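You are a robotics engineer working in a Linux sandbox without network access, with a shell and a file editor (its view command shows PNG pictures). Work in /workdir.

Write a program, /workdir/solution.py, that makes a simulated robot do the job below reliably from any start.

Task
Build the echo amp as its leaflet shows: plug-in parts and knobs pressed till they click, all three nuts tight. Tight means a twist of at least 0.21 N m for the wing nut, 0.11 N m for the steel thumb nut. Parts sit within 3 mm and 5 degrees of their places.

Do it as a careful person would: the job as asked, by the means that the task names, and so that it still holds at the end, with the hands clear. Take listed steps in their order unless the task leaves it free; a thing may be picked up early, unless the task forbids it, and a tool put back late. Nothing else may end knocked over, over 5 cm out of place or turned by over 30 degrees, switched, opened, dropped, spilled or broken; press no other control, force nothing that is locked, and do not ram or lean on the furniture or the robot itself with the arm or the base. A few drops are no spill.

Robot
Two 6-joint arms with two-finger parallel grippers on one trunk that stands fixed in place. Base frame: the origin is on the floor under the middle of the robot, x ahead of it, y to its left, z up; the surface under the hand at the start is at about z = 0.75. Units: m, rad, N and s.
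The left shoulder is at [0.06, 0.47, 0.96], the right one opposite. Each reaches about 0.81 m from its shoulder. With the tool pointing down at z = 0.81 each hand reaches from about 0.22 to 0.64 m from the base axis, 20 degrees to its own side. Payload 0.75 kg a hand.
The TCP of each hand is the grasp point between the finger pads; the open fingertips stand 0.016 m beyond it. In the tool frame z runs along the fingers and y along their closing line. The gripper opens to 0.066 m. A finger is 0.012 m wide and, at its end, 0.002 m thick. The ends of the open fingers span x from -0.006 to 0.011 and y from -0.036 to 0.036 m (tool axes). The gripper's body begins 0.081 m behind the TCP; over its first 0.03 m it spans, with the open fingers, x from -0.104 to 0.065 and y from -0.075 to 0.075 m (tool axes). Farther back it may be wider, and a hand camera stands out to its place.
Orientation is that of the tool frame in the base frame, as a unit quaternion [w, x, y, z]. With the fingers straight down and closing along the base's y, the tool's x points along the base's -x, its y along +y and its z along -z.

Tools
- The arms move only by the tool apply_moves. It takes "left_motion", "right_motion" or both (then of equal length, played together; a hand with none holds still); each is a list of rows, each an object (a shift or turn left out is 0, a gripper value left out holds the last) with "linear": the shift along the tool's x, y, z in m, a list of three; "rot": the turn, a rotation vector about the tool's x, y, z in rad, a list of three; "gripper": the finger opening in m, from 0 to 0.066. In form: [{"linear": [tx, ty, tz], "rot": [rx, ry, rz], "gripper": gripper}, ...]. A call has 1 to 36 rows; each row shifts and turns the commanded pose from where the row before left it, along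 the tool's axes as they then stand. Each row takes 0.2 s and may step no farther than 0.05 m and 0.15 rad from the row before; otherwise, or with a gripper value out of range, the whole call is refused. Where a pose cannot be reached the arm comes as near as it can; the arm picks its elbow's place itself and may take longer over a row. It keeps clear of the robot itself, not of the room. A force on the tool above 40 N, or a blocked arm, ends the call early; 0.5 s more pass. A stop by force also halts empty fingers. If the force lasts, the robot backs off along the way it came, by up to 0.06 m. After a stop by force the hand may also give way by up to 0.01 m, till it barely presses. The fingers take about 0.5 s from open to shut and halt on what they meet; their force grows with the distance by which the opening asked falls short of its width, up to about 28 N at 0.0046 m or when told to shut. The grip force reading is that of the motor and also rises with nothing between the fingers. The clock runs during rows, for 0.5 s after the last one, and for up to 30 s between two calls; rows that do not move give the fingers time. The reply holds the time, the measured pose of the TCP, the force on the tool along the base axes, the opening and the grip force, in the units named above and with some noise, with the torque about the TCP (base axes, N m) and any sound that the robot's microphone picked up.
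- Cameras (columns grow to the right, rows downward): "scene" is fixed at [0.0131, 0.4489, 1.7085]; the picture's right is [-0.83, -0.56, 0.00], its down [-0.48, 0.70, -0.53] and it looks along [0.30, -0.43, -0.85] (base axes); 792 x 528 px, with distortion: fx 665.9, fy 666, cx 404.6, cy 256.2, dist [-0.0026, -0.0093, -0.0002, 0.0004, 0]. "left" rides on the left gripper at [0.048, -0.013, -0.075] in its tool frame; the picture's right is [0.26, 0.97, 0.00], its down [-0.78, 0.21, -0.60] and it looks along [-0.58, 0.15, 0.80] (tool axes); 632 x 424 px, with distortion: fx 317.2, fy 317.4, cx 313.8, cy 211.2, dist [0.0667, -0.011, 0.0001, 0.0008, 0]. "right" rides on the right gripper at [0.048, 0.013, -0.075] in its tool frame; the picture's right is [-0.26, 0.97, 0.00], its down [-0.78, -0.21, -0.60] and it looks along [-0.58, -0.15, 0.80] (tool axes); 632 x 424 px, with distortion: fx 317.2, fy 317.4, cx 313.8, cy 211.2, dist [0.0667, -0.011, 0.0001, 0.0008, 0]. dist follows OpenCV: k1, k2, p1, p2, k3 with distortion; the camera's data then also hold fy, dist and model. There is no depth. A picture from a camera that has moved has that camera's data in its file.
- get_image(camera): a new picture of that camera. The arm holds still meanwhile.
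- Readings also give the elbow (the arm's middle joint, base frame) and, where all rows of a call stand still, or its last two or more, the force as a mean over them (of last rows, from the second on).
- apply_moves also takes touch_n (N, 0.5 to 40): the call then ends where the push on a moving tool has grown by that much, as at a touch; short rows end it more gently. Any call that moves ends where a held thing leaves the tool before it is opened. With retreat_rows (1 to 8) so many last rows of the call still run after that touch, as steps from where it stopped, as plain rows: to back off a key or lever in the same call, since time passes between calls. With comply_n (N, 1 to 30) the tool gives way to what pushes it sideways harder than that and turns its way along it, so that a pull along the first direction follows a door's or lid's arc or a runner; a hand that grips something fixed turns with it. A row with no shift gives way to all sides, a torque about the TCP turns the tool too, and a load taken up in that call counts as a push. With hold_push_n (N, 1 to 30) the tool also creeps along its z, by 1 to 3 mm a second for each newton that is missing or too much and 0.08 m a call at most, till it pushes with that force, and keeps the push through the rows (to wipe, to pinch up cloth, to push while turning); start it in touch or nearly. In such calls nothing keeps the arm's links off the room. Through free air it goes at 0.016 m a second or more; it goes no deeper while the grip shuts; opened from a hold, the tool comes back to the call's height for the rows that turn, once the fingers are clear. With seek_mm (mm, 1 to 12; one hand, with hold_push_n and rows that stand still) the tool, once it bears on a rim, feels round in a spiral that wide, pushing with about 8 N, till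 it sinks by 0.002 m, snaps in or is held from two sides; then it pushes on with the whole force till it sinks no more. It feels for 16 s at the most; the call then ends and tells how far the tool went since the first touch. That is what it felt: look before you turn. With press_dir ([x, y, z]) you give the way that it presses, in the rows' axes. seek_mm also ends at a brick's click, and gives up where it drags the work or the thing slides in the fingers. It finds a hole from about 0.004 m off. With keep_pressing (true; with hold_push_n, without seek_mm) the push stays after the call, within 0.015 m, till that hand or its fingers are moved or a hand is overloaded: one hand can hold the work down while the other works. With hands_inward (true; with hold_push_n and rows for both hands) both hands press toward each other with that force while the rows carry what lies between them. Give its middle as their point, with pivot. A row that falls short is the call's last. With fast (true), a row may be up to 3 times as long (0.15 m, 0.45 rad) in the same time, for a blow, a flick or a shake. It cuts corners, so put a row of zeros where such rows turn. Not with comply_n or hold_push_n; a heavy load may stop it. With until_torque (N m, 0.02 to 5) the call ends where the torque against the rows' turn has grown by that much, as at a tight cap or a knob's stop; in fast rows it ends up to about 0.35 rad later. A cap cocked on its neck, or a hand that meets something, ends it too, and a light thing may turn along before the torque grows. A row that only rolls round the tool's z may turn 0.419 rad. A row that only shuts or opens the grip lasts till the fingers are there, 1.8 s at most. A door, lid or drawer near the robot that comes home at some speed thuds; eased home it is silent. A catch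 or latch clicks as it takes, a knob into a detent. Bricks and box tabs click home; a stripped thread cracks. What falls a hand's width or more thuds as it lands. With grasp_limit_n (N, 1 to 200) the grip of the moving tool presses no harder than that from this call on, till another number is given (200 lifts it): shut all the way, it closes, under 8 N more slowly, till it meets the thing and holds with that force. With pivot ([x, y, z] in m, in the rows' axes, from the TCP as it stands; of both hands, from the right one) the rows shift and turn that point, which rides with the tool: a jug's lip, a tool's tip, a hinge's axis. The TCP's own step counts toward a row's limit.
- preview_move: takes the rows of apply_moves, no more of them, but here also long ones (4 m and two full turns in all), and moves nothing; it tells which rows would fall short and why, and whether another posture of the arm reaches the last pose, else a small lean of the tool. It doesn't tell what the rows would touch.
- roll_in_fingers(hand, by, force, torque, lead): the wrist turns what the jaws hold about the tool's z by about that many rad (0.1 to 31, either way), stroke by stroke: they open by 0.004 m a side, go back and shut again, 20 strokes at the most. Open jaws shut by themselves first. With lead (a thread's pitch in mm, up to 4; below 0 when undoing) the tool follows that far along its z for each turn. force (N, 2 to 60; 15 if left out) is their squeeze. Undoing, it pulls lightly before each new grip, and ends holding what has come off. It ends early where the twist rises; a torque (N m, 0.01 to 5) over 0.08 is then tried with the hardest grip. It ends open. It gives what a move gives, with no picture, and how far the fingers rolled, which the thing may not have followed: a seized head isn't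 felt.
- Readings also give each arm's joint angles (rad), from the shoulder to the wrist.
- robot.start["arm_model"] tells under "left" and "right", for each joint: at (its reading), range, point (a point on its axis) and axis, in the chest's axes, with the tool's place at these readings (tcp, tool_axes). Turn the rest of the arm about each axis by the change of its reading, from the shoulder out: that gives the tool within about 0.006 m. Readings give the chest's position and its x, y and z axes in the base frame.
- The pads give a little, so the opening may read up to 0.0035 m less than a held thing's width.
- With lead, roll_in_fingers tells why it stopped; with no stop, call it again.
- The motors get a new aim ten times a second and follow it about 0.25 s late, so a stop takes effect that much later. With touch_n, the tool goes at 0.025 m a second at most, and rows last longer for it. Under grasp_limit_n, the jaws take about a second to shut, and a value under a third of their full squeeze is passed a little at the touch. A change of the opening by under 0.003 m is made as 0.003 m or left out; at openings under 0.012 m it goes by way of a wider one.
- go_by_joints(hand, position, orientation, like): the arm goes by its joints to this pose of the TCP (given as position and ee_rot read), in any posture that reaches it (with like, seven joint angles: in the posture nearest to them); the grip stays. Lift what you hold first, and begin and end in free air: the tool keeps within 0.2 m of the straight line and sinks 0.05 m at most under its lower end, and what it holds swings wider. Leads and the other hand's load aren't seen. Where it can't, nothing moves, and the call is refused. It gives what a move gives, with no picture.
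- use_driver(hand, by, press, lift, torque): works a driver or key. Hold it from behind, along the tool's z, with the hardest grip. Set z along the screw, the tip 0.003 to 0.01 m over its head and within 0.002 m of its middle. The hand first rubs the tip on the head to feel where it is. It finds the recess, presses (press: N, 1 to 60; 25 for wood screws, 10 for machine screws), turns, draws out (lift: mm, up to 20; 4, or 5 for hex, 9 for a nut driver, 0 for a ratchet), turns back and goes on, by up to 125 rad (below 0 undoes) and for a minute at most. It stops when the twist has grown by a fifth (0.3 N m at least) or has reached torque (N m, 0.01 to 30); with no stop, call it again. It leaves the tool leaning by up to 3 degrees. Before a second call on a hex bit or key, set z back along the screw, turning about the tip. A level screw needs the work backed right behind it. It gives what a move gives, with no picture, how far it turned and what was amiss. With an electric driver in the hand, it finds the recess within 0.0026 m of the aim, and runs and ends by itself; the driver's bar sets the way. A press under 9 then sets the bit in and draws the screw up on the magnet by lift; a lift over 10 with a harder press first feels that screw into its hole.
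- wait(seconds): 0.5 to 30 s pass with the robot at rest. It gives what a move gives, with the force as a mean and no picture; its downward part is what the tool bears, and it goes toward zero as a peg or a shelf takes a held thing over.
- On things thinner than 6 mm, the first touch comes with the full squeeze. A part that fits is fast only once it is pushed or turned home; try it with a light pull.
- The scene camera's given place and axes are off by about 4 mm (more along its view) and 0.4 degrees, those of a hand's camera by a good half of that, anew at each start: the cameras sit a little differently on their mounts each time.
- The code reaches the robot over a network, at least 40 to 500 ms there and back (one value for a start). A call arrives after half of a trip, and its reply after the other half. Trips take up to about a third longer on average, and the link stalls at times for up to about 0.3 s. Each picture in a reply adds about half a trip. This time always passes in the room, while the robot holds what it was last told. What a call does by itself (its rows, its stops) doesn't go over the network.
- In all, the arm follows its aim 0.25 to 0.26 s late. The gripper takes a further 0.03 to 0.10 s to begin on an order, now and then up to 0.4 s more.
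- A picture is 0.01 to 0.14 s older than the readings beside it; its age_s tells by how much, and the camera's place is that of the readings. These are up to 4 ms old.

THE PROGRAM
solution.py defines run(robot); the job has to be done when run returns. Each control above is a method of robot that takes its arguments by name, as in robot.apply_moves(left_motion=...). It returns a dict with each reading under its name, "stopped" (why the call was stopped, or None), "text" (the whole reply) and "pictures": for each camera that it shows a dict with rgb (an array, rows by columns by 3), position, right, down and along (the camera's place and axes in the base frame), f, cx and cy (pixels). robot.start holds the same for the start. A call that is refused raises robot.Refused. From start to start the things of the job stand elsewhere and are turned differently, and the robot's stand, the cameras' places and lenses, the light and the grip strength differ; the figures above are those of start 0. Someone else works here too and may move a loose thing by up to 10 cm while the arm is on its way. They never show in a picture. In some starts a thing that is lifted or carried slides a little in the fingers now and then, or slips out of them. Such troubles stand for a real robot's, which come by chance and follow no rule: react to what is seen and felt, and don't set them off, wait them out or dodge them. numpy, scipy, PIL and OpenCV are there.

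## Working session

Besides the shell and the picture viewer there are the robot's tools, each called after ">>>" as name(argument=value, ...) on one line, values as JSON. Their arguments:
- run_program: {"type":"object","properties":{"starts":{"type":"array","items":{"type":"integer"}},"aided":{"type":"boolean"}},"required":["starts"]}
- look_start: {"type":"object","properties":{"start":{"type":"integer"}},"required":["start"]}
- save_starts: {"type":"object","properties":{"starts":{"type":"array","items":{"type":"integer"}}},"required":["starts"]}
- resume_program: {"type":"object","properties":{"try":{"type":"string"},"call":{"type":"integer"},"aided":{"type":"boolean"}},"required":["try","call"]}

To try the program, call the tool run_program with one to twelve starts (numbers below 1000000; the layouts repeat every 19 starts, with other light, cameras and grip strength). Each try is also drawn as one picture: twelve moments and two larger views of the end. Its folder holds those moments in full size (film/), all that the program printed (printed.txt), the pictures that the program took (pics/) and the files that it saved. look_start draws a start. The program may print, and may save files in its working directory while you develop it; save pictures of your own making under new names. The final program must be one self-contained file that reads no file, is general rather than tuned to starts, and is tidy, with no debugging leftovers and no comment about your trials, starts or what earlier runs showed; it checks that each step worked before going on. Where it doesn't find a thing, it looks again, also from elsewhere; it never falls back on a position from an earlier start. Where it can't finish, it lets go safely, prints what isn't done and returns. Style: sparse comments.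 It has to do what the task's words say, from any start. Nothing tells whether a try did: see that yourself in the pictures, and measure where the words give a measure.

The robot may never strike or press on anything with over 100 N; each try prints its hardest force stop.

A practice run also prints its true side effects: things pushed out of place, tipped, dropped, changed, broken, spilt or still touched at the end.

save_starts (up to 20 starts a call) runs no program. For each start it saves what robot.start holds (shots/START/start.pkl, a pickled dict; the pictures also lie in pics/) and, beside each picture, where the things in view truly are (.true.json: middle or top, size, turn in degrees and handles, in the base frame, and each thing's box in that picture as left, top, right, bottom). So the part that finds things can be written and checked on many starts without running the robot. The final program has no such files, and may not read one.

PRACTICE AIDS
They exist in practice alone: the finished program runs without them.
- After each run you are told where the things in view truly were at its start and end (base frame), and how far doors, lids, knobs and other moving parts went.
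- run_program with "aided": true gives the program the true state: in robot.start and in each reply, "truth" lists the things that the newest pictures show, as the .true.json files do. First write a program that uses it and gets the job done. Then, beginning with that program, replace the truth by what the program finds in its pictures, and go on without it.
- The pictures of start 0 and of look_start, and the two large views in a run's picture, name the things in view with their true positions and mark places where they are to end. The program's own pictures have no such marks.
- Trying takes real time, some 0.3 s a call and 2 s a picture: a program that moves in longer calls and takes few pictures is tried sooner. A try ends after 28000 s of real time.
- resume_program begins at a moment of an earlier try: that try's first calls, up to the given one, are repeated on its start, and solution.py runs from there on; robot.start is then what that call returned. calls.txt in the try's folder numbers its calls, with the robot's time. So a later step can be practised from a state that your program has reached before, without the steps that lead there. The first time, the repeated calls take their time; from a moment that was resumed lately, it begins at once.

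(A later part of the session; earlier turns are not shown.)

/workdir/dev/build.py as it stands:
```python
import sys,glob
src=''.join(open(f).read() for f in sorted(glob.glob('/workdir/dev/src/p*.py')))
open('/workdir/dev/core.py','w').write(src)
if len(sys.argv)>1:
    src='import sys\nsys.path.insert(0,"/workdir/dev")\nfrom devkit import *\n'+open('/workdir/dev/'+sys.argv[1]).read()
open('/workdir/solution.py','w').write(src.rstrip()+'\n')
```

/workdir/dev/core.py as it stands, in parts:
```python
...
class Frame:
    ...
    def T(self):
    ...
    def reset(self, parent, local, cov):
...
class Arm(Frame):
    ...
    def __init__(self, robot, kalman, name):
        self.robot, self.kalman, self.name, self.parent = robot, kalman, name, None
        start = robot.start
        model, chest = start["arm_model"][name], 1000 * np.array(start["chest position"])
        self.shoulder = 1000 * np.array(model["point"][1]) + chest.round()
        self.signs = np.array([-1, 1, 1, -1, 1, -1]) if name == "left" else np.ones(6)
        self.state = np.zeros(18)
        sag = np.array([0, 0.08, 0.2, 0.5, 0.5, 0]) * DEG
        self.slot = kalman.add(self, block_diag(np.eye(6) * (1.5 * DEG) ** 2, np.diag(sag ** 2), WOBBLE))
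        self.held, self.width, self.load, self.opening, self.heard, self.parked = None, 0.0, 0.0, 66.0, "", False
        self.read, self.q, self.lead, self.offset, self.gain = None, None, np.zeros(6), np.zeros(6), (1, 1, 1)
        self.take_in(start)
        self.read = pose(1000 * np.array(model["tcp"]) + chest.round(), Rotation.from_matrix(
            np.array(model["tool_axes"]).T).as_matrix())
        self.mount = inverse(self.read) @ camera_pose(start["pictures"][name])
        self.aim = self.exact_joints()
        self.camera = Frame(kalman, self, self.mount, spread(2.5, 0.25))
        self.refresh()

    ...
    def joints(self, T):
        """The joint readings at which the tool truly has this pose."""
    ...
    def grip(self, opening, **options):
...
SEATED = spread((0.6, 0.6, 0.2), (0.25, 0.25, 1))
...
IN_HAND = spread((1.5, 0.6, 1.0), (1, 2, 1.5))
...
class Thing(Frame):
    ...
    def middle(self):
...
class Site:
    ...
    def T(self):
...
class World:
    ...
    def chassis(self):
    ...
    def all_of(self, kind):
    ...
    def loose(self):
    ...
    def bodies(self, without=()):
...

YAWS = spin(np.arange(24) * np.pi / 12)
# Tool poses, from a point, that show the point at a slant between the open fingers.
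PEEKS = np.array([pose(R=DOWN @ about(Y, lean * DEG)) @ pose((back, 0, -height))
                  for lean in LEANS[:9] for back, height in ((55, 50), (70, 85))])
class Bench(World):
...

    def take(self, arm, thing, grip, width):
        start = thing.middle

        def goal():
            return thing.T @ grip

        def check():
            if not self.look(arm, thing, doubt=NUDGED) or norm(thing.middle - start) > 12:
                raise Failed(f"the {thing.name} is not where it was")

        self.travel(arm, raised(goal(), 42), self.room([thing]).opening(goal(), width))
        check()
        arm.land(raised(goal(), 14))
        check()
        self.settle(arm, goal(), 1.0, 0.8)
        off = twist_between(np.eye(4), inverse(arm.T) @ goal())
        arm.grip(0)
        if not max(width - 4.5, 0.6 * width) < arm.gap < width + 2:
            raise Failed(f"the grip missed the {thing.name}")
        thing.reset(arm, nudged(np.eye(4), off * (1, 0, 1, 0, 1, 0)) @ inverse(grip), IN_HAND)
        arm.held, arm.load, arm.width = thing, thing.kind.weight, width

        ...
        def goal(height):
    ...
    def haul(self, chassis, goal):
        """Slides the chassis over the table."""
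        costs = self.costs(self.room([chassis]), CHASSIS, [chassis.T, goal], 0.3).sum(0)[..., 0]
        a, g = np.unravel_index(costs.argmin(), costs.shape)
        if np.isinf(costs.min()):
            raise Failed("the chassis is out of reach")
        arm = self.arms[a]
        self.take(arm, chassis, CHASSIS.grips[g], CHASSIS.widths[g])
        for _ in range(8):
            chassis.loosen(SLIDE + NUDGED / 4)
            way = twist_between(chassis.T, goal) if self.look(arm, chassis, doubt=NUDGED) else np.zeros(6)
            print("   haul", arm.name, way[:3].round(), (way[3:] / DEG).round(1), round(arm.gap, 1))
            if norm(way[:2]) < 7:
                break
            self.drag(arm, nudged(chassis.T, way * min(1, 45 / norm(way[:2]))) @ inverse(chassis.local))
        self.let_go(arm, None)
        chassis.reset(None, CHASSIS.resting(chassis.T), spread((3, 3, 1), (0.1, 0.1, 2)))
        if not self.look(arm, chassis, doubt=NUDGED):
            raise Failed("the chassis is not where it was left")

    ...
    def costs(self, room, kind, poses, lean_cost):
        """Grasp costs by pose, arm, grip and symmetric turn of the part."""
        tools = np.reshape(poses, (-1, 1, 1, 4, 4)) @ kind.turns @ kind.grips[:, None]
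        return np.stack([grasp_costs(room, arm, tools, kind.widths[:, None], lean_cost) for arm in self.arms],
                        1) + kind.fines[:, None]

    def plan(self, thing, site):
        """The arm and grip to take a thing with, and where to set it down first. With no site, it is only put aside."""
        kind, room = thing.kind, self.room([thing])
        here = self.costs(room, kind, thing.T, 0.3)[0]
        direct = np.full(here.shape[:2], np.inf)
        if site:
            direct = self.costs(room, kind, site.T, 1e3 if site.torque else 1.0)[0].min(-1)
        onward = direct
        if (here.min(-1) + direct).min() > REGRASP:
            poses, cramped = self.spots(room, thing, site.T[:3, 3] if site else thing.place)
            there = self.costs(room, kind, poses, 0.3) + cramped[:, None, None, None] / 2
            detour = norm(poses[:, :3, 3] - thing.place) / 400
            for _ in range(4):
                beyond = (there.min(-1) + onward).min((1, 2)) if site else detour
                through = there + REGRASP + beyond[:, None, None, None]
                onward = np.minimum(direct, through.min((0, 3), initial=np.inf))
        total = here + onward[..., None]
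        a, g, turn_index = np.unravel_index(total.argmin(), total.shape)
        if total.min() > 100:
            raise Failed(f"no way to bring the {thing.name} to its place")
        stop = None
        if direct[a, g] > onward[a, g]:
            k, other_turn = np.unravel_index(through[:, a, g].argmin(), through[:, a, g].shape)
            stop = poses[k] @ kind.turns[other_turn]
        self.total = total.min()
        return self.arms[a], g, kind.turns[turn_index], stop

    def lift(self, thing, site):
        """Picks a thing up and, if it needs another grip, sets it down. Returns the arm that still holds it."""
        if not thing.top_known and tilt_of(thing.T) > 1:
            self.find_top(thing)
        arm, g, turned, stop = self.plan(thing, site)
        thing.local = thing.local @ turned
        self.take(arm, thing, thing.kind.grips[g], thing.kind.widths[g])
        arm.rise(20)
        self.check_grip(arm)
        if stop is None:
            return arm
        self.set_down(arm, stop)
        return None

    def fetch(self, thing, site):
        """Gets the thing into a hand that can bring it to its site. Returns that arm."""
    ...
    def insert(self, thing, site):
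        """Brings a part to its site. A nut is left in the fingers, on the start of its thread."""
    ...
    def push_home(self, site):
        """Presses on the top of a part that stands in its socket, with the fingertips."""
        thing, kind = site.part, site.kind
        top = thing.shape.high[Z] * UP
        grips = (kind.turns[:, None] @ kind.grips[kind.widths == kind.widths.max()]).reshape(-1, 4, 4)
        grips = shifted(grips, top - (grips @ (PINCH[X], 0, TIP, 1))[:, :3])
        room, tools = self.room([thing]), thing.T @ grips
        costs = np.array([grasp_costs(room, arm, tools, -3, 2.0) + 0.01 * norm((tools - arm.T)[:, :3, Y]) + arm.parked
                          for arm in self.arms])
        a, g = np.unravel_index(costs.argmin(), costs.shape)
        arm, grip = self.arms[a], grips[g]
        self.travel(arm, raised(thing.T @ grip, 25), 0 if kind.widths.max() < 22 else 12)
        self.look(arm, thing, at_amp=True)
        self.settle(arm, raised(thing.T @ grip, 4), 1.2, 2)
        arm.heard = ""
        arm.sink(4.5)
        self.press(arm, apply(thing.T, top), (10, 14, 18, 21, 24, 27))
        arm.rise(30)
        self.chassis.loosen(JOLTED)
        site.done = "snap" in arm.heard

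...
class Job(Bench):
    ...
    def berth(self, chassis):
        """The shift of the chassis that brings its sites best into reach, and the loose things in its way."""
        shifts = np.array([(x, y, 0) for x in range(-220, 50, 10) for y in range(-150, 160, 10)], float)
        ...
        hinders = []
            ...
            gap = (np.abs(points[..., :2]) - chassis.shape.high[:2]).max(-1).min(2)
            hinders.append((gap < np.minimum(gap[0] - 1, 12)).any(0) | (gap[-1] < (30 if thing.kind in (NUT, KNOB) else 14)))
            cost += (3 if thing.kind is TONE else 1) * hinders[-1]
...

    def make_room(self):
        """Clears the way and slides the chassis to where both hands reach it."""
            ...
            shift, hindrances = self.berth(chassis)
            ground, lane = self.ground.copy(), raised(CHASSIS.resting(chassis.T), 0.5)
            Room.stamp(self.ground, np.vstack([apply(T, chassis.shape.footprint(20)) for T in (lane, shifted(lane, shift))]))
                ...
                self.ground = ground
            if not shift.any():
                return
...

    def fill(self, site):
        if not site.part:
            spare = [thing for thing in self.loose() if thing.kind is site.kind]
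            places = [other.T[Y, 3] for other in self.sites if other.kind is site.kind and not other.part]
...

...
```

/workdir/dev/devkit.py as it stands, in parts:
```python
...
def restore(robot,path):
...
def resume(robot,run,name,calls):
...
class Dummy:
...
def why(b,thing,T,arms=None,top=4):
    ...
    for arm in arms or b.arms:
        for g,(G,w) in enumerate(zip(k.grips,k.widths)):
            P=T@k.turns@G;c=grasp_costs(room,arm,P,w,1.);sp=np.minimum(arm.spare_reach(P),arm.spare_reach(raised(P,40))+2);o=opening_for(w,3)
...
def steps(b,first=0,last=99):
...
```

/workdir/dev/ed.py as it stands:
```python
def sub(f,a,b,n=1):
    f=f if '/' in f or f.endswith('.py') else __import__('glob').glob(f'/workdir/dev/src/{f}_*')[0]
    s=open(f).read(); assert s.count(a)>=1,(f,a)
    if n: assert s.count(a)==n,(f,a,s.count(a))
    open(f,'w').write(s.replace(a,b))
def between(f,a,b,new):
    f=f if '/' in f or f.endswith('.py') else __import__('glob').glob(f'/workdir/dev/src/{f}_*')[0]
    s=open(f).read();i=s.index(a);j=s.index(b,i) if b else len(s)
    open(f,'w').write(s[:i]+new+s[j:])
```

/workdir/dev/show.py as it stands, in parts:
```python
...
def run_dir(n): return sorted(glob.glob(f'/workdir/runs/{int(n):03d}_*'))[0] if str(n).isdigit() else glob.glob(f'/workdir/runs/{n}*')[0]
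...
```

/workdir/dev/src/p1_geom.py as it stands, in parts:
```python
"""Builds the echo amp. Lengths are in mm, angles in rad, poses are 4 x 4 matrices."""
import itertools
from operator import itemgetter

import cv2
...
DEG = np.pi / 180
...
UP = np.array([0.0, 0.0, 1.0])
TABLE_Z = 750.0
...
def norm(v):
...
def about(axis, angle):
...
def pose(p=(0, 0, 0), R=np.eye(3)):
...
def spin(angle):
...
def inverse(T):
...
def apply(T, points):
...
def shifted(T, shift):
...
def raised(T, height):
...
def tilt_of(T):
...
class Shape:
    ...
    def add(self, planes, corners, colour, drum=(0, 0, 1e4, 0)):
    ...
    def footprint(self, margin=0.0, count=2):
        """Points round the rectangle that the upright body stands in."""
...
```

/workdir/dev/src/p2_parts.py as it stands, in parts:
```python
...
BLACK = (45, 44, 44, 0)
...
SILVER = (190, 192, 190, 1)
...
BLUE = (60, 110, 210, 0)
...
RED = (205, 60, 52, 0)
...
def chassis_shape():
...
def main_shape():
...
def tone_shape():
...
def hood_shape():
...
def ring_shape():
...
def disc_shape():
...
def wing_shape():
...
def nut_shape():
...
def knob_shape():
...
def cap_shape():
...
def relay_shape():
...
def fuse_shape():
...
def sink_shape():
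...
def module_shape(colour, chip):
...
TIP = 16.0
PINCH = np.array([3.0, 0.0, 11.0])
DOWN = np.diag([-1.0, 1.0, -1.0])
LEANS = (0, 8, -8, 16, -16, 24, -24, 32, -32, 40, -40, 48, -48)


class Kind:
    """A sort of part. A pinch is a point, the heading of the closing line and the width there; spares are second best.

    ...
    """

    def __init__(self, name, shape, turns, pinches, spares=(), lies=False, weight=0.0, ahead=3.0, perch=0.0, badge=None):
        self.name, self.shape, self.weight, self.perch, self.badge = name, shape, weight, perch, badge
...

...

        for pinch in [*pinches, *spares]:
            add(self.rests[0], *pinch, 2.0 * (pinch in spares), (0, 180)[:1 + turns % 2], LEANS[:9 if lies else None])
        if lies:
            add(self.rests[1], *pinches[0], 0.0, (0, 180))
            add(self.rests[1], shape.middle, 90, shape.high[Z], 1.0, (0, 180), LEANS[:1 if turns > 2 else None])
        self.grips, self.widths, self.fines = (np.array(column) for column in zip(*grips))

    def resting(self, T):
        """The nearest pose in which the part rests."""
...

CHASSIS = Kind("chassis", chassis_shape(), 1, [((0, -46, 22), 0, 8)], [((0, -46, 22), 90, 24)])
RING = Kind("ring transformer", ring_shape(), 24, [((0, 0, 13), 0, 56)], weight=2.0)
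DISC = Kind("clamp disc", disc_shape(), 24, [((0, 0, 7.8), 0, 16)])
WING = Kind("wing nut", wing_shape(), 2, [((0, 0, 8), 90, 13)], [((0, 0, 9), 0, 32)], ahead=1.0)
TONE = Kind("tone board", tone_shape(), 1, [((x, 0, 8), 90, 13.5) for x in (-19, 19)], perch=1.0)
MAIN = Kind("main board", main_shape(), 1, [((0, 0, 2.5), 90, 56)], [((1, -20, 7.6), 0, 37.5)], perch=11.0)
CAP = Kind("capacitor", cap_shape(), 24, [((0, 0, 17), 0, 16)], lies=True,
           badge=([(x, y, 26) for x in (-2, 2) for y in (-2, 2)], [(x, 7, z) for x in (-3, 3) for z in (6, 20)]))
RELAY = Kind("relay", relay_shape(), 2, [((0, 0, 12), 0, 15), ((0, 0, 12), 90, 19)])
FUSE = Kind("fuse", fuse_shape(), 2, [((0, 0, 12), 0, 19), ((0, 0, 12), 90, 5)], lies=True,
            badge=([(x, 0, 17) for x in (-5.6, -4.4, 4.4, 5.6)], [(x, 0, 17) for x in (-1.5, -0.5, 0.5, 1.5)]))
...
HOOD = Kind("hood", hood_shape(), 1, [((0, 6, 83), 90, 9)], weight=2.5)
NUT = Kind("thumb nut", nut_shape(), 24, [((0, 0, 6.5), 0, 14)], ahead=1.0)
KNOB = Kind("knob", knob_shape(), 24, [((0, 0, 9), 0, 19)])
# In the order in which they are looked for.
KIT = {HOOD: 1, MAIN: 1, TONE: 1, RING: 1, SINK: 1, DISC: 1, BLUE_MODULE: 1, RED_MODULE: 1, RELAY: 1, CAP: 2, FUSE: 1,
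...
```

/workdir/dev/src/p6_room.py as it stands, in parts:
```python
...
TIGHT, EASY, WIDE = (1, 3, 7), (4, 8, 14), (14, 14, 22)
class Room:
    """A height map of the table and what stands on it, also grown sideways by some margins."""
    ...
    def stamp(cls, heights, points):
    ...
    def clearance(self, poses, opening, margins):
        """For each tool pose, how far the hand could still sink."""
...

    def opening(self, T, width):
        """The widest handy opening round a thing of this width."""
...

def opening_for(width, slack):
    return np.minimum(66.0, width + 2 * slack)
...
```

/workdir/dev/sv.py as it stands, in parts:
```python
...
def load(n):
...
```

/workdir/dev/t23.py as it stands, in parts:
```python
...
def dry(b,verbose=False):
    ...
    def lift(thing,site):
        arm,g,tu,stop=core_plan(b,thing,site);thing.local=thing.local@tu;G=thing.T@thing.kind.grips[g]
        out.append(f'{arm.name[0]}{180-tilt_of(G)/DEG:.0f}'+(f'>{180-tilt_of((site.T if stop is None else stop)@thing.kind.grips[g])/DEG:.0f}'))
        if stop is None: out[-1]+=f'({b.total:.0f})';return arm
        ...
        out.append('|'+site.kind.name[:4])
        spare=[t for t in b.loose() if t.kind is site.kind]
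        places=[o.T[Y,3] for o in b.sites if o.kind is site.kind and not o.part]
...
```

```bash
cd /workdir/dev; python3 - <<'E'
from ed import *
sub('p2','''        for pinch in [*pinches, *spares]:
            add(self.rests[0], *pinch, 2.0 * (pinch in spares), (0, 180)[:1 + turns % 2], LEANS[:9 if lies else None])
        if lies:
            add(self.rests[1], *pinches[0], 0.0, (0, 180))
            add(self.rests[1], shape.middle, 90, shape.high[Z], 1.0, (0, 180), LEANS[:1 if turns > 2 else None])
''','''        for point, heading, width, *fine in pinches:
            add(self.rests[0], point, heading, width, sum(fine), (0, 180)[:1 + turns % 2], LEANS[:9 if lies else None])
        if lies:
            width, _, length = shape.high - shape.low
            add(self.rests[1], *pinches[0], 0.0, (0, 180))
            add(self.rests[1], shape.middle, 90, length, 1.0, (0, 180), LEANS[:1 if turns > 2 else None])
            for side in (-1, 1):
                add(self.rests[1], shape.middle, side * np.arctan2(length, width) / DEG, np.hypot(width, length), MAKESHIFT, (0, 180))
''')
sub('p2','pinches, spares=(), lies','pinches, lies')
sub('p2','''A pinch is a point, the heading of the closing line and the width there; spares are second best.''','''A pinch is a point, the heading of the closing line, the width there and maybe a fine.''')
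sub('p2','''[((0, -46, 22), 0, 8)], [((0, -46, 22), 90, 24)]''','''[((0, -46, 22), 0, 8), ((0, -46, 22), 90, 24, 1.5)]''')
sub('p2','''[((0, 0, 8), 90, 13)], [((0, 0, 9), 0, 32)], ahead=1.0)''','''[((0, 0, 8), 90, 13), ((0, 0, 9), 0, 32, 2)]
            + [((0, 0, 8), heading, 13, MAKESHIFT) for heading in (58, 122)], ahead=1.0)''')
sub('p2','''[((0, 0, 2.5), 90, 56)], [((1, -20, 7.6), 0, 37.5)]''','''[((0, 0, 2.5), 90, 56), ((1, -20, 7.6), 0, 37.5, 1)]''')
sub('p2','''((0, 0, 12), 90, 19)])''','''((0, 0, 12), 90, 19)]
             + [((0, 0, 10), heading, 24, MAKESHIFT) for heading in (-51, 51)])''')
sub('p2','''LEANS = (''','''MAKESHIFT = 5.0
LEANS = (''')
sub('p9','''[0].min(-1)
        onward''','''[0].min(-1)
            direct[:, kind.fines >= MAKESHIFT] = np.inf
        onward''')
sub('pA','''(gap[-1] < (30 if thing.kind in (NUT, KNOB) else 14))''','(gap[-1] < 14)')
between('pA','            ground, lane','            if not shift.any()','''            lane = raised(CHASSIS.resting(chassis.T), 0.5)
            self.clear_away(hindrances, np.vstack([apply(T, chassis.shape.footprint(20)) for T in (lane, shifted(lane, shift))]))
''')
sub('pA','''    def make_room(self):''','''    def clear_away(self, things, area):
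        """Puts things aside, off the area that these points span."""
        ground = self.ground.copy()
        Room.stamp(self.ground, area)
        try:
            for thing in things:
                self.lift(thing, None)
        finally:
            self.ground = ground

    def make_room(self):''')
sub('pA','''        if not site.part:
''','''        if site.kind is HOOD and not site.part:
            hood = self.all_of(HOOD)[0]
            others = [thing for thing in self.loose() if thing is not hood]
            shut_in = [thing for thing in others if self.costs(Room(self.ground, self.bodies([thing, hood]) + [(hood.shape, site.T)]),
                                                               thing.kind, thing.T, 0).min() > 4]
            self.clear_away([thing for thing in shut_in if norm(thing.place - site.T[:3, 3]) < 220],
                            apply(raised(self.chassis.T, 2), hood.shape.footprint(30)))
        if not site.part:
''')
between('t23.py',"        spare=[t","    if '-q'","""        def insert(thing,site):
            try: b.fetch(thing,site)
            except Failed as e: out.append('FAILED!!!');print('  ',thing.name,thing.middle.round(),'here');why(b,thing,thing.T);print('   site',site.T[:3,3].round());why(b,thing,site.T,top=2)
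            site.part,thing.mounted,site.done=thing,True,True;thing.reset(site.base,site.local,SEATED)
        b.insert=insert;b.screw=lambda s:0
        b.fill(site)
""")
E
python3 build.py; (python3 t23.py 22 26 23 > /tmp/o1 2>&1 &); python3 t23.py 33 35 37 2>&1 | grep -v berth; sleep 8; grep -v berth /tmp/o1
```

```text
33 14 [417. 113. 749.]
    haul0.0 |ring l0>0(0) |clam l1>0(0) |wing l0>0(0) |tone r0>0 l16>16(2) |main r16>16 r32>32(8) |fuse r0>0 l40>50 l0>0(0) |rela l16>16 l0>0(0) |capa r0>0 l40>50 l0>0(0) |capa r40>50 l0>0(0) |heat r8>8 l40>50 l0>0(0) |blue l16>16(2) |red  r2>0 l0>0(0) |hood l24>24 l0>0(0) |thum r0>0 l0>0(0) |thum l0>0(1) |knob l16>16(1) |knob l0>0(0) |knob l0>0(0) |knob l0>0(0)
35 16 [441. -86. 750.]
   wing nut [623. 193. 756.] here
     l g12 w13 lean 48 cost inf spare 54 body/tip/shank [-48.  -0. -75.]
     l g33 w13 lean 32 cost inf spare -1 body/tip/shank [-96.   2.  23.]
     l g11 w13 lean 48 cost inf spare 53 body/tip/shank [-100.    2.  -77.]
     l g10 w13 lean 40 cost inf spare 54 body/tip/shank [ -68.    0. -110.]
   site [ 352. -168.  791.]
     r g13 w32 lean 0 cost 0.0 spare 126 body/tip/shank [51. 11. 42.]
     r g13 w32 lean 0 cost 0.0 spare 126 body/tip/shank [80. 11. 42.]
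    l8>8 haul0.2 |ring r8>8(1) |clam l0>0 r8>8(0) |wing FAILED!!! |tone r4>0(0) |main r8>8(6) |fuse r40>40 r40>50 r0>0(0) |rela r0>0(0) |capa r0>0 r40>50 r0>0(0) |capa r0>0 r40>50 r0>0(0) |heat r0>0 r40>50 r0>0(0) |blue r0>0(0) |red  r1>0(0) |hood l0>0 l24>24(4) |thum r0>0(0) |thum r0>0(0) |knob l0>0 r8>8(0) |knob l0>0 r8>8(0) |knob l0>0 r8>8(0) |knob l16>16(2)
37 18 [453. 143. 750.]
    haul0.0 |ring l1>0(0) |clam l0>0(0) |wing l0>0(0) |tone l1>0(0) |main r9>8 l16>16(4) |fuse r0>0 r40>50 l0>0(0) |rela r0>0 l0>0(0) |capa r40>50 l0>0(0) |capa r0>0 r40>50 l0>0(0) |heat r0>0 r40>50 l0>0(0) |blue l8>8(1) |red  r1>0 l0>0(0) |hood l0>0(0) |thum r32>32 l0>0(0) |thum r32>32 l0>0(0) |knob l0>0(0) |knob l0>0(0) |knob l0>0(0) |knob l0>0(0)
22 3 [522.   1. 750.]
    l1>0 r0>0 haul1.5 |ring l0>0(0) |clam l0>0(0) |wing l0>0(0) |tone r0>0(0) |main r0>0(5) |fuse r32>32 r40>50 r0>0(0) |rela r0>0(0) |capa r0>0 r40>50 r8>8(0) |capa r0>0 r40>50 r8>8(0) |heat r0>0 r40>50 r0>0(0) |blue r1>0(0) |red  r0>0(0) |hood l0>0(0) |thum r24>24 l24>24 l0>0(0) |thum r0>0(0) |knob l0>0(0) |knob l0>0(0) |knob l0>0(0) |knob l8>8(0)
26 7 [519.  82. 750.]
    l0>0 r0>0 haul0.0 |ring l0>0(0) |clam l0>0(0) |wing l0>0(0) |tone r2>0(0) |main r8>8(1) |fuse r32>32 r40>50 r0>0(0) |rela r0>0(0) |capa r0>0 r40>50 r8>8(1) |capa r48>42 r8>8(0) |heat r16>16 r40>50 r0>0(0) |blue r1>0(0) |red  r1>0(0) |hood l0>0(0) |thum r40>40 l0>0(0) |thum r0>0(0) |knob l0>0(0) |knob l0>0(0) |knob l8>8(0) |knob l8>8(0)
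23 4 [437. -29. 750.]
   wing nut [579. 220. 756.] here
     l g5 w13 lean 24 cost inf spare 66 body/tip/shank [-0.  2. 13.]
     l g32 w13 lean 24 cost inf spare 32 body/tip/shank [-0.  0. 20.]
     l g30 w13 lean 16 cost inf spare 34 body/tip/shank [-11.   1.  23.]
     l g44 w13 lean 24 cost inf spare 58 body/tip/shank [ -6.   2. -11.]
   site [356.  64. 792.]
     l g13 w32 lean 0 cost 0.0 spare 97 body/tip/shank [51. 11. 42.]
     l g13 w32 lean 0 cost 0.0 spare 98 body/tip/shank [78. 11. 42.]
    r0>0 haul0.0 |ring l0>0(0) |clam l1>0(0) |wing FAILED!!! |tone r0>0(0) |main r16>16(4) |fuse r0>0 r40>50 r0>0(0) |rela r0>0(0) |capa r0>0 r40>50 r0>0(0) |capa r30>0 r40>50 r0>0(0) |heat r0>0 r40>50 r0>0(0) |blue r3>0(0) |red  r0>0(0) |hood l0>0(0) |thum r24>24 l16>16 l0>0(0) |thum r0>0(0) |knob l0>0(0) |knob l0>0(0) |knob l32>32 l0>0(0) |knob l8>8(0)
```

```bash
cd /workdir/dev; sed -i "s/^for n,name in .*/for n,name in ((35,'wing nut'),(23,'wing nut')):/" t24.py; python3 t24.py; cat > t22.py <<'E'
from t18 import *
for n in (35,23):
    b=restore(Dummy(),f'/tmp/all{n}.state')
    m=one(b,WING);m.kind
    b.things.remove(one(b,HOOD))
    why(b,m,m.T)
E
python3 t22.py
```

```text
     l g12 w13 lean 48 cost inf spare 54 body/tip/shank [-28.  -0. -75.]
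     l g11 w13 lean 48 cost inf spare 53 body/tip/shank [-49.   2. -77.]
     l g33 w13 lean 32 cost inf spare -1 body/tip/shank [-96.   2.  23.]
     l g10 w13 lean 40 cost inf spare 54 body/tip/shank [ -68.    0. -110.]
     l g44 w13 lean 24 cost 5.3 spare 58 body/tip/shank [22.  2. 26.]
     l g5 w13 lean 24 cost 2.3 spare 66 body/tip/shank [48.  2. 26.]
     l g46 w13 lean 32 cost 4.8 spare 19 body/tip/shank [29.  1. 23.]
     l g7 w13 lean 32 cost 4.0 spare 69 body/tip/shank [29.  1. 23.]
```

View /tmp/a.png

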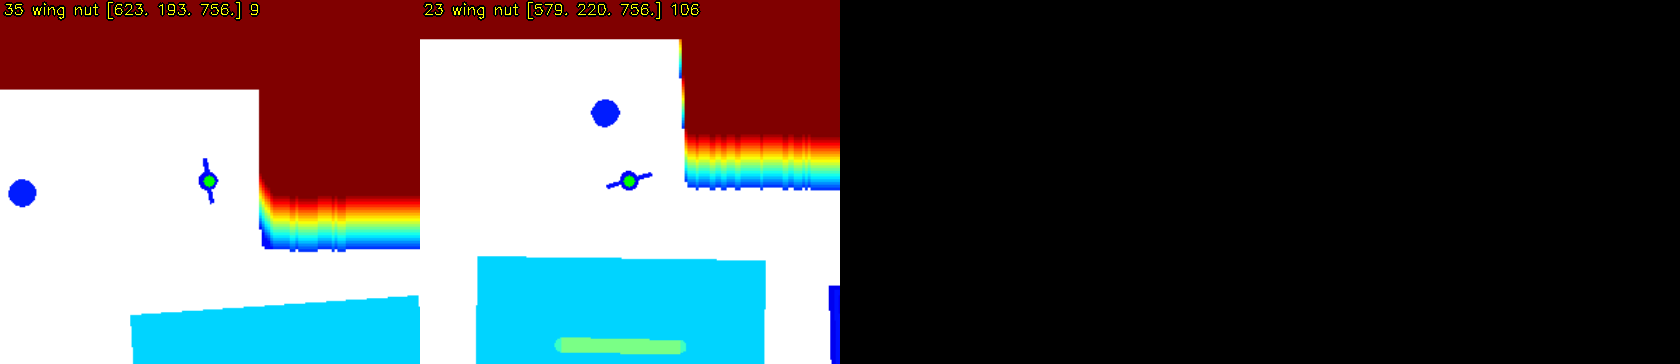

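```bash
cd /workdir/dev; python3 - <<'E'
from ed import *
sub('p2','''[((0, 0, 8), heading, 13, MAKESHIFT) for heading in (58, 122)]''','''[((0, 0, 8), 90 + side * turned, 13, MAKESHIFT + turned / 20) for side in (-1, 1) for turned in (25, 42)]''')
sub('p9','''        if not thing.top_known and tilt_of(thing.T) > 1:''','''        self.unblock(thing)
        if not thing.top_known and tilt_of(thing.T) > 1:''')
sub('p9','''    def lift(self''','''    def ease(self, thing, without=(), ghosts=()):
        """The cost of the best grip on a thing where it lies, as if other things were gone or were there."""
        return self.costs(Room(self.ground, self.bodies([thing, *without]) + list(ghosts)), thing.kind, thing.T, 0.3).min()

    def clear_away(self, things, area):
        """Puts things aside, off the area that these points span."""
        ground = self.ground.copy()
        Room.stamp(self.ground, area * (1, 1, 0) + (TABLE_Z + 0.5) * UP)
        try:
            for thing in things:
                self.lift(thing, None)
        finally:
            self.ground = ground

    def unblock(self, thing):
        """Moves a loose neighbour that keeps the hand from a thing."""
        if np.isinf(self.ease(thing)):
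            for other in sorted(self.loose(), key=lambda other: norm(other.place - thing.place))[1:6]:
                if np.isfinite(self.ease(thing, [other])) and np.isfinite(self.ease(other)):
                    return self.clear_away([other], thing.place + 75 * YAWS[:, :3, X])

    def lift(self''')
between('pA','    def clear_away','    def make_room','')
between('pA','            lane = ','            if not shift.any()','''            lane = apply(chassis.T, chassis.shape.footprint(20))
            self.clear_away(hindrances, np.r_[lane, lane + shift])
''')
between('pA','            others = ','        if not site.part:\n            spare','''            near = [thing for thing in self.loose() if thing is not hood and norm(thing.place - site.T[:3, 3]) < 220]
            self.clear_away([thing for thing in near if self.ease(thing, [hood], [(hood.shape, site.T)]) > 5],
                            apply(site.T, hood.shape.footprint(30)))
''')
sub('t23.py',"        arm,g,tu,stop=core_plan","        b.unblock(thing);arm,g,tu,stop=core_plan")
sub('t23.py',"out.append(f'{arm.name[0]}{180","out.append(('' if site else thing.name[:4]+':')+f'{arm.name[0]}{180")
E
cat > e17.py <<'E'
def run(robot):
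    Job.insist=strict
    robot,b=resume(robot,42,'s6',433)
    steps(b,6)
E
python3 build.py e17.py; (python3 t23.py 23 > /tmp/o1 2>&1 &); python3 t23.py 35 2>&1 | grep -v berth; sleep 3; grep -v berth /tmp/o1
```

```text
35 16 [441. -86. 750.]
   wing nut [623. 193. 756.] here
     l g49 w13 lean 40 cost inf spare -9 body/tip/shank [-34.   0.  20.]
     l g36 w13 lean 40 cost inf spare -2 body/tip/shank [-34.   0.  20.]
     l g35 w13 lean 40 cost inf spare -4 body/tip/shank [-45.   2.  19.]
     l g46 w13 lean 32 cost inf spare 27 body/tip/shank [-68.   2.  23.]
   site [ 352. -168.  791.]
     r g13 w32 lean 0 cost 0.0 spare 126 body/tip/shank [51. 11. 42.]
     r g13 w32 lean 0 cost 0.0 spare 126 body/tip/shank [80. 11. 42.]
    ring:l8>8 haul0.2 |ring r8>8(1) |clam l0>0 r8>8(0) |wing FAILED!!! |tone r4>0(0) |main r8>8(6) |fuse r40>40 r40>50 r0>0(0) |rela r0>0(0) |capa r0>0 r40>50 r0>0(0) |capa r0>0 r40>50 r0>0(0) |heat r0>0 r40>50 r0>0(0) |blue r0>0(0) |red  r1>0(0) |hood l0>0 l24>24(4) |thum r0>0(0) |thum r0>0(0) |knob l0>0 r8>8(0) |knob l0>0 r8>8(0) |knob l0>0 r8>8(0) |knob l16>16(2)
23 4 [437. -29. 750.]
    capa:r0>0 haul0.0 |ring l0>0(0) |clam l1>0(0) |wing l32>32 l0>0(0) |tone r0>0(0) |main r16>16(4) |fuse r0>0 r40>50 r0>0(0) |rela r0>0(0) |capa r0>0 r40>50 r0>0(0) |capa r30>0 r40>50 r0>0(0) |heat r0>0 r40>50 r0>0(0) |blue r3>0(0) |red  r0>0(0) |hood l0>0(0) |thum r24>24 l16>16 l0>0(0) |thum r0>0(0) |knob l0>0(0) |knob l0>0(0) |knob l32>32 l0>0(0) |knob l8>8(0)
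```

>>> resume_program(try="042_start0", call=433)

```text
start 0: the program ran to its end; ended at 567 s after 18 calls; force stops 0; side effects: am main is still touched; picture: runs/043_start0/film.png
truly, at the start (base frame, m): amplifier chassis middle [0.466, -0.03, 0.786], turned -88.0 degrees; ring transformer middle [0.346, 0.15, 0.763], turned -51.0 degrees; clamp disc middle [0.307, -0.032, 0.754], turned -39.0 degrees; main board middle [0.513, -0.228, 0.764], turned -90.0 degrees; tone board middle [0.512, -0.314, 0.772], turned 0.0 degrees; amplifier hood middle [0.488, 0.214, 0.795], turned 89.0 degrees; wing nut middle [0.394, 0.392, 0.757], turned -120.0 degrees; capacitor middle [0.454, -0.504, 0.758], turned 93.0 degrees; capacitor middle [0.373, -0.202, 0.758], turned 28.0 degrees; heat sink middle [0.578, -0.266, 0.757], turned -21.0 degrees; relay middle [0.313, -0.348, 0.758], turned 6.0 degrees; blue player module middle [0.311, -0.207, 0.769], turned -108.0 degrees; red radio module middle [0.297, -0.25, 0.769], turned -108.0 degrees; flat fuse middle [0.597, -0.384, 0.753], turned 28.0 degrees; steel thumb nut middle [0.325, -0.513, 0.755], turned -107.0 degrees; steel thumb nut middle [0.387, -0.346, 0.755], turned -18.0 degrees
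truly, at the end (base frame, m): amplifier chassis middle [0.328, 0.0, 0.786], turned -89.0 degrees; ring transformer middle [0.357, 0.063, 0.77], turned -33.0 degrees; clamp disc middle [0.358, 0.062, 0.787], turned 125.0 degrees; main board middle [0.488, -0.257, 0.761], turned -94.0 degrees; tone board middle [0.282, -0.001, 0.802], turned -89.0 degrees; amplifier hood middle [0.488, 0.214, 0.795], turned 89.0 degrees; wing nut middle [0.357, 0.063, 0.798], turned -155.0 degrees; capacitor middle [0.454, -0.504, 0.758], turned 93.0 degrees; capacitor middle [0.373, -0.202, 0.758], turned 28.0 degrees; heat sink middle [0.578, -0.266, 0.757], turned -21.0 degrees; relay middle [0.313, -0.348, 0.758], turned 6.0 degrees; blue player module middle [0.311, -0.207, 0.769], turned -108.0 degrees; red radio module middle [0.297, -0.25, 0.769], turned -108.0 degrees; steel thumb nut middle [0.325, -0.513, 0.755], turned -107.0 degrees; steel thumb nut middle [0.387, -0.346, 0.755], turned -18.0 degrees; amplifier knob middle [0.514, 0.354, 0.758], turned -56.0 degrees
===== 6 main board
PLAN main board right grip 26 37.5 tilt 0 at [ 514. -231.  761.] stop None cost 5.0 0.3s
  v0 r|main  0.84/581 0.4 0.1
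  v1 r|main  0.79/548 0.2 0.0
r/dev/devkit.py", line 132, in strict
    def strict(self,step,*a): return step(*a)
                                     ~~~~^^^^
  File "/workdir/dev/core.py", line 2104, in fill
    self.insert(sorted(spare, key=lambda thing: thing.place[Y])[sorted(places).index(site.T[Y, 3])], site)
    ~~~~~~~~~~~^^^^^^^^^^^^^^^^^^^^^^^^^^^^^^^^^^^^^^^^^^^^^^^^^^^^^^^^^^^^^^^^^^^^^^^^^^^^^^^^^^^^^^^^^^^
  File "/workdir/dev/core.py", line 1948, in insert
    arm = self.fetch(thing, site)
  File "/workdir/dev/core.py", line 1900, in fetch
    arm = self.lift(thing, site)
  File "/workdir/dev/core.py", line 1889, in lift
    self.take(arm, thing, thing.kind.grips[g], thing.kind.widths[g])
    ~~~~~~~~~^^^^^^^^^^^^^^^^^^^^^^^^^^^^^^^^^^^^^^^^^^^^^^^^^^^^^^^
  File "/workdir/dev/core.py", line 1745, in take
    raise Failed(f"the grip missed the {thing.name}")
core.Failed: the grip missed the main board

SAVED fail call 451 t 567.4
```

```bash
cd /workdir/dev; cat > jl.py <<'E'
import sys;sys.path.insert(0,'/workdir/dev')
from show import *
def jlog(run):
    out=[]
    with open(run_dir(run)+'/joints.log','rb') as f:
        while True:
            try: out.append(pickle.load(f))
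            except EOFError: return out
if __name__=='__main__':
    L=jlog(sys.argv[1]);a,b=float(sys.argv[2]),float(sys.argv[3])
    for e in L:
        if a<=e['t']<=b: print(e['t'],e['hand'][0],e['control'][:2],apply(e['T'],PINCH).round(1),'tilt',round(180-tilt_of(e['T'])/DEG),'gap',round(e['gap'],1),'F',e['F'].round(),'lag',((e['aim']-e['q'])*1e3).round().astype(int),e['held'] or '',e['stop'] or '')
E
python3 jl.py 43 0 9999; python3 show.py 43 F 0 1; ls ../runs/043_start0/film; tail -3 ../runs/043_start0/calls.txt
```

```text
550.0 r ap [ 474.2 -191.3  879.3] tilt 0 gap 31.9 F [15.  9. -2.] lag [ -3 -34   2   2  -6  -5]  
552.7 r ap [ 492.1 -232.9  809.2] tilt 1 gap 31.9 F [3. 2. 4.] lag [ -1   4 -20   2  14   0]  
554.2 r ap [ 492.  -232.9  809.1] tilt 1 gap 55.8 F [ 3.  1. -0.] lag [ -1   4 -20   2  14   2]  
555.5 r go [ 495.6 -231.2  808.5] tilt 3 gap 55.8 F [-10.  -6.   4.] lag [  1   0 -23  -2   3  -2]  
556.4 r go [ 495.3 -232.7  782.4] tilt 1 gap 55.8 F [3. 2. 3.] lag [-1 -3 -3  7  2 -2]  
557.6 r go [ 493.3 -231.   783.6] tilt 3 gap 55.8 F [-4. -2. -5.] lag [ -1 -27 -14  -1   2  -3]  
558.5 r go [ 495.3 -230.2  772.7] tilt 1 gap 55.8 F [-0. -1.  9.] lag [-2  3  1  3 -4  4]  
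559.5 r go [ 492.1 -233.3  777.2] tilt 3 gap 55.8 F [ 2.  0. -5.] lag [  3 -36 -12  -7   1   2]  
560.4 r go [ 495.5 -230.   772.6] tilt 1 gap 55.8 F [ 2.  0. 11.] lag [-4  6  2  3 -2  2]  
561.3 r go [ 491.7 -234.3  775.6] tilt 3 gap 55.8 F [ 2.  1. -7.] lag [  2 -36 -11  -3   2   1]  
562.3 r go [ 492.5 -232.1  766.4] tilt 0 gap 55.8 F [-0. -1.  8.] lag [-4 -3  2  3 -8 -4]  
563.2 r go [ 493.4 -233.8  777.4] tilt 3 gap 55.8 F [ 3.  1. -6.] lag [  3 -34 -11  -5   6   4]  
564.2 r go [ 494.6 -231.6  770.8] tilt 1 gap 56.1 F [ 2.  2. 12.] lag [-4  4  3  5 -7 -9]  
565.1 r go [ 491.3 -234.9  774.5] tilt 3 gap 55.8 F [-0. -1. -7.] lag [  1 -40  -9  -3  -4   2]  
566.1 r go [ 494.3 -231.6  770.5] tilt 1 gap 55.8 F [-5. -2. 13.] lag [-6  5  4 10 -9 -1]  
567.4 r ap [ 493.8 -230.1  767. ] tilt 1 gap 0.0 F [4. 2. 8.] lag [-4  0  0 -4  4  1]  
00_0s.png
01_24s.png
02_47s.png
03_106s.png
04_144s.png
05_169s.png
06_207s.png
07_259s.png
08_319s.png
09_394s.png
10_462s.png
11_567s.png
449 565.1 s go_by_joints
450 566.1 s go_by_joints
451 567.4 s apply_moves
```

View /tmp/a.png

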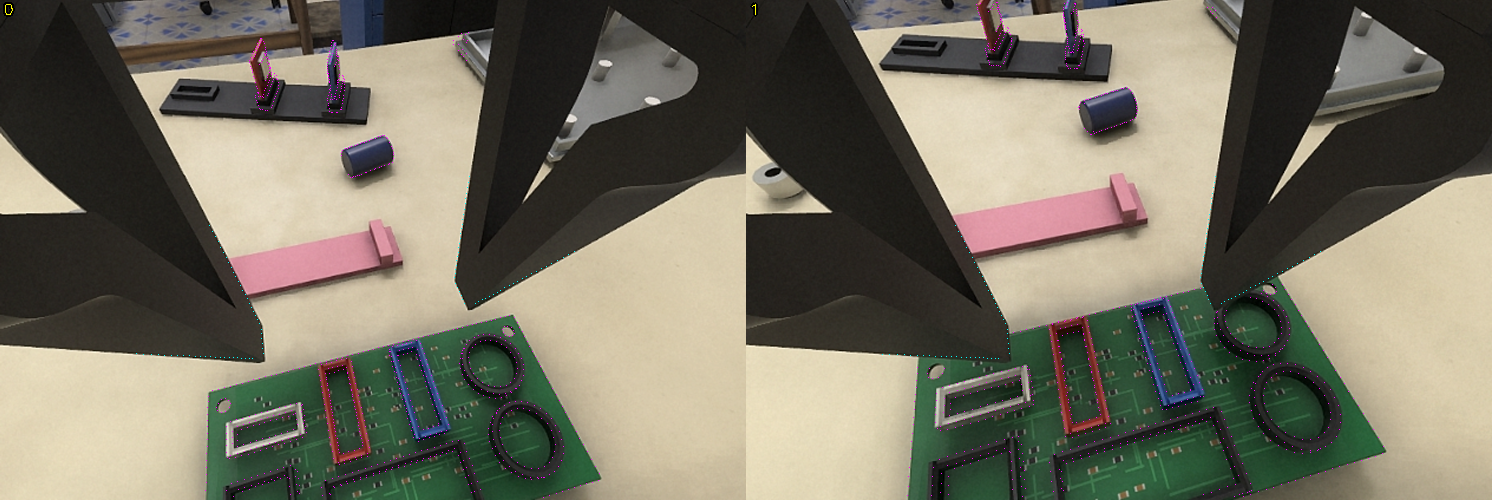

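```bash
cd /workdir/dev; python3 - <<'E'
from ed import *
sub('p1','import itertools\n','import itertools\nfrom collections import namedtuple\n')
between('p2','class Kind','    def resting','''Pinch = namedtuple("Pinch", "point heading width fine cant slack", defaults=(0, 0, 9))
Grip = namedtuple("Grip", "T width fine slack")


class Kind:
    """A sort of part. The perch is the height of its stand; the badge holds silver points of its top, and plain points."""

    def __init__(self, name, shape, turns, pinches, lies=False, weight=0.0, ahead=3.0, perch=0.0, badge=None):
        self.name, self.shape, self.weight, self.perch, self.badge = name, shape, weight, perch, badge
        self.turns = spin(np.arange(turns) * 2 * np.pi / turns)
        self.rests = [np.eye(4)] + ([pose((0, 0, shape.high[Y]), about(X, np.pi / 2))] if lies else [])
        self.poses = np.concatenate([YAWS[:24 // turns]] + [YAWS @ rest for rest in self.rests[1:]])
        self.poses = shifted(self.poses, self.poses[:, :3, :3] @ shape.middle * (-1, -1, 0))
        self.grips = []

        def add(rest, pinch, flips=(0, 180), leans=LEANS):
            for flip, lean in itertools.product(flips, leans):
                R = about(Z, (pinch.heading + flip - 90) * DEG) @ DOWN @ about(X, pinch.cant * DEG) @ about(Y, lean * DEG)
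                T = pose(apply(rest, pinch.point) - R @ (ahead, 0, PINCH[Z]), R)
                T = raised(T, max(0.8 - perch - apply(T, [(-2, 0, TIP), (8, 0, TIP)])[:, Z].min(), 0))
                self.grips.append(Grip(inverse(rest) @ T, pinch.width, pinch.fine, pinch.slack))

        for pinch in pinches:
            add(self.rests[0], pinch, (0, 180)[:1 + turns % 2], LEANS[:9 if lies else None])
        for rest in self.rests[1:]:
            width, _, length = shape.high - shape.low
            add(rest, pinches[0])
            add(rest, Pinch(shape.middle, 90, length, 1), leans=LEANS[:1 if turns > 2 else None])
            for side in (-1, 1):
                add(rest, Pinch(shape.middle, side * np.arctan2(length, width) / DEG, np.hypot(width, length), MAKESHIFT))
        self.tools, self.widths, self.fines, _ = (np.array(column) for column in zip(*self.grips))

''')
sub('p2','MAKESHIFT = 5.0\n','YAWS = spin(np.arange(24) * np.pi / 12)\nMAKESHIFT = 5.0\n')
sub('p9','YAWS = spin(np.arange(24) * np.pi / 12)\n','')
between('p2','CHASSIS = Kind','# In the order','''CHASSIS = Kind("chassis", chassis_shape(), 1, [Pinch((0, -46, 22), 0, 8), Pinch((0, -46, 22), 90, 24, 1.5)])
RING = Kind("ring transformer", ring_shape(), 24, [Pinch((0, 0, 13), 0, 56)], weight=2.0)
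DISC = Kind("clamp disc", disc_shape(), 24, [Pinch((0, 0, 7.8), 0, 16)])
WING = Kind("wing nut", wing_shape(), 2, [Pinch((0, 0, 8), 90, 13), Pinch((0, 0, 9), 0, 32, 2)]
            + [Pinch((0, 0, 8), 90 + off, 13, MAKESHIFT + abs(off) / 20) for off in (-42, -25, 25, 42)], ahead=1.0)
TONE = Kind("tone board", tone_shape(), 1, [Pinch((x, 0, 8), 90, 13.5) for x in (-19, 19)], perch=1.0)
MAIN = Kind("main board", main_shape(), 1, [Pinch((0, 0, 2.5), 90, 56), Pinch((1, -20, 7.9), 0, 37.5, 4, slack=4.5)]
            + [Pinch((0, 0, -0.4), 90, 56, 0.5, cant) for cant in (-8, 8)], perch=11.0)
CAP = Kind("capacitor", cap_shape(), 24, [Pinch((0, 0, 17), 0, 16)], lies=True,
           badge=([(x, y, 26) for x in (-2, 2) for y in (-2, 2)], [(x, 7, z) for x in (-3, 3) for z in (6, 20)]))
RELAY = Kind("relay", relay_shape(), 2, [Pinch((0, 0, 12), 0, 15), Pinch((0, 0, 12), 90, 19)]
             + [Pinch((0, 0, 10), heading, 24, MAKESHIFT) for heading in (-51, 51)])
FUSE = Kind("fuse", fuse_shape(), 2, [Pinch((0, 0, 12), 0, 19), Pinch((0, 0, 12), 90, 5)], lies=True,
            badge=([(x, 0, 17) for x in (-5.6, -4.4, 4.4, 5.6)], [(x, 0, 17) for x in (-1.5, -0.5, 0.5, 1.5)]))
SINK = Kind("heat sink", sink_shape(), 2, [Pinch((0, 0, 21), 0, 40), Pinch((0, 0, 24), 90, 14)], lies=True)
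MODULE_PINCHES = [Pinch((0, 0, 22), 0, 5), Pinch((0, 0, 24), 90, 24)]
BLUE_MODULE = Kind("blue module", module_shape(BLUE, BLACK), 2, MODULE_PINCHES, perch=4.0)
RED_MODULE = Kind("red module", module_shape(RED, SILVER), 2, MODULE_PINCHES, perch=4.0)
HOOD = Kind("hood", hood_shape(), 1, [Pinch((0, 6, 83), 90, 9)], weight=2.5)
NUT = Kind("thumb nut", nut_shape(), 24, [Pinch((0, 0, 6.5), 0, 14)], ahead=1.0)
KNOB = Kind("knob", knob_shape(), 24, [Pinch((0, 0, 9), 0, 19)])
''')
between('p6','    def opening(self','def opening_for','''    def opening(self, T, grip):
        """The widest handy opening for a grip with the tool at T."""
        for slack, margins in ((9, EASY), (7, EASY), (5, EASY), (5, TIGHT), (4, TIGHT), (3, TIGHT)):
            opening = opening_for(grip.width, min(slack, grip.slack))
            if self.clearance(T[None], opening, margins)[0] >= 0:
                break
        return opening


''')
f='p9'
sub(f,'def take(self, arm, thing, grip, width):\n        start = thing.middle','def take(self, arm, thing, grip):\n        start, width = thing.middle, grip.width')
sub(f,'return thing.T @ grip\n','return thing.T @ grip.T\n')
sub(f,'opening(goal(), width)','opening(goal(), grip)')
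sub(f,'@ inverse(grip), IN_HAND)','@ inverse(grip.T), IN_HAND)')
sub(f,'arm.held, arm.load, arm.width = thing, thing.kind.weight, width','arm.held, arm.load, arm.hold = thing, thing.kind.weight, grip')
sub(f,'arm.width','arm.hold.width',0)
sub(f,'opening(arm.T, arm.hold.width)','opening(arm.T, arm.hold)')
sub(f,'CHASSIS.grips[g], CHASSIS.widths[g]','CHASSIS.grips[g]')
sub(f,'thing.kind.grips[g], thing.kind.widths[g]','thing.kind.grips[g]')
sub(f,'kind.grips[:, None]','kind.tools[:, None]')
sub(f,'kind.grips[kind.widths == kind.widths.max()]','kind.tools[kind.widths == kind.widths[0]]')
sub(f,'0 if kind.widths.max() < 22 else 12','0 if kind.shape.high[:2].max() < 11 else 12')
sub('p5','self.held, self.width, self.load, self.opening, self.heard, self.parked = None, 0.0,','self.held, self.hold, self.load, self.opening, self.heard, self.parked = None, None,')
sub('devkit.py','thing.kind.grips[g]','thing.kind.tools[g]');sub('devkit.py','zip(k.grips,','zip(k.tools,')
sub('t23.py','kind.grips[g]','kind.tools[g]',0)
E
python3 build.py e17.py
```

```text
(no output)
```

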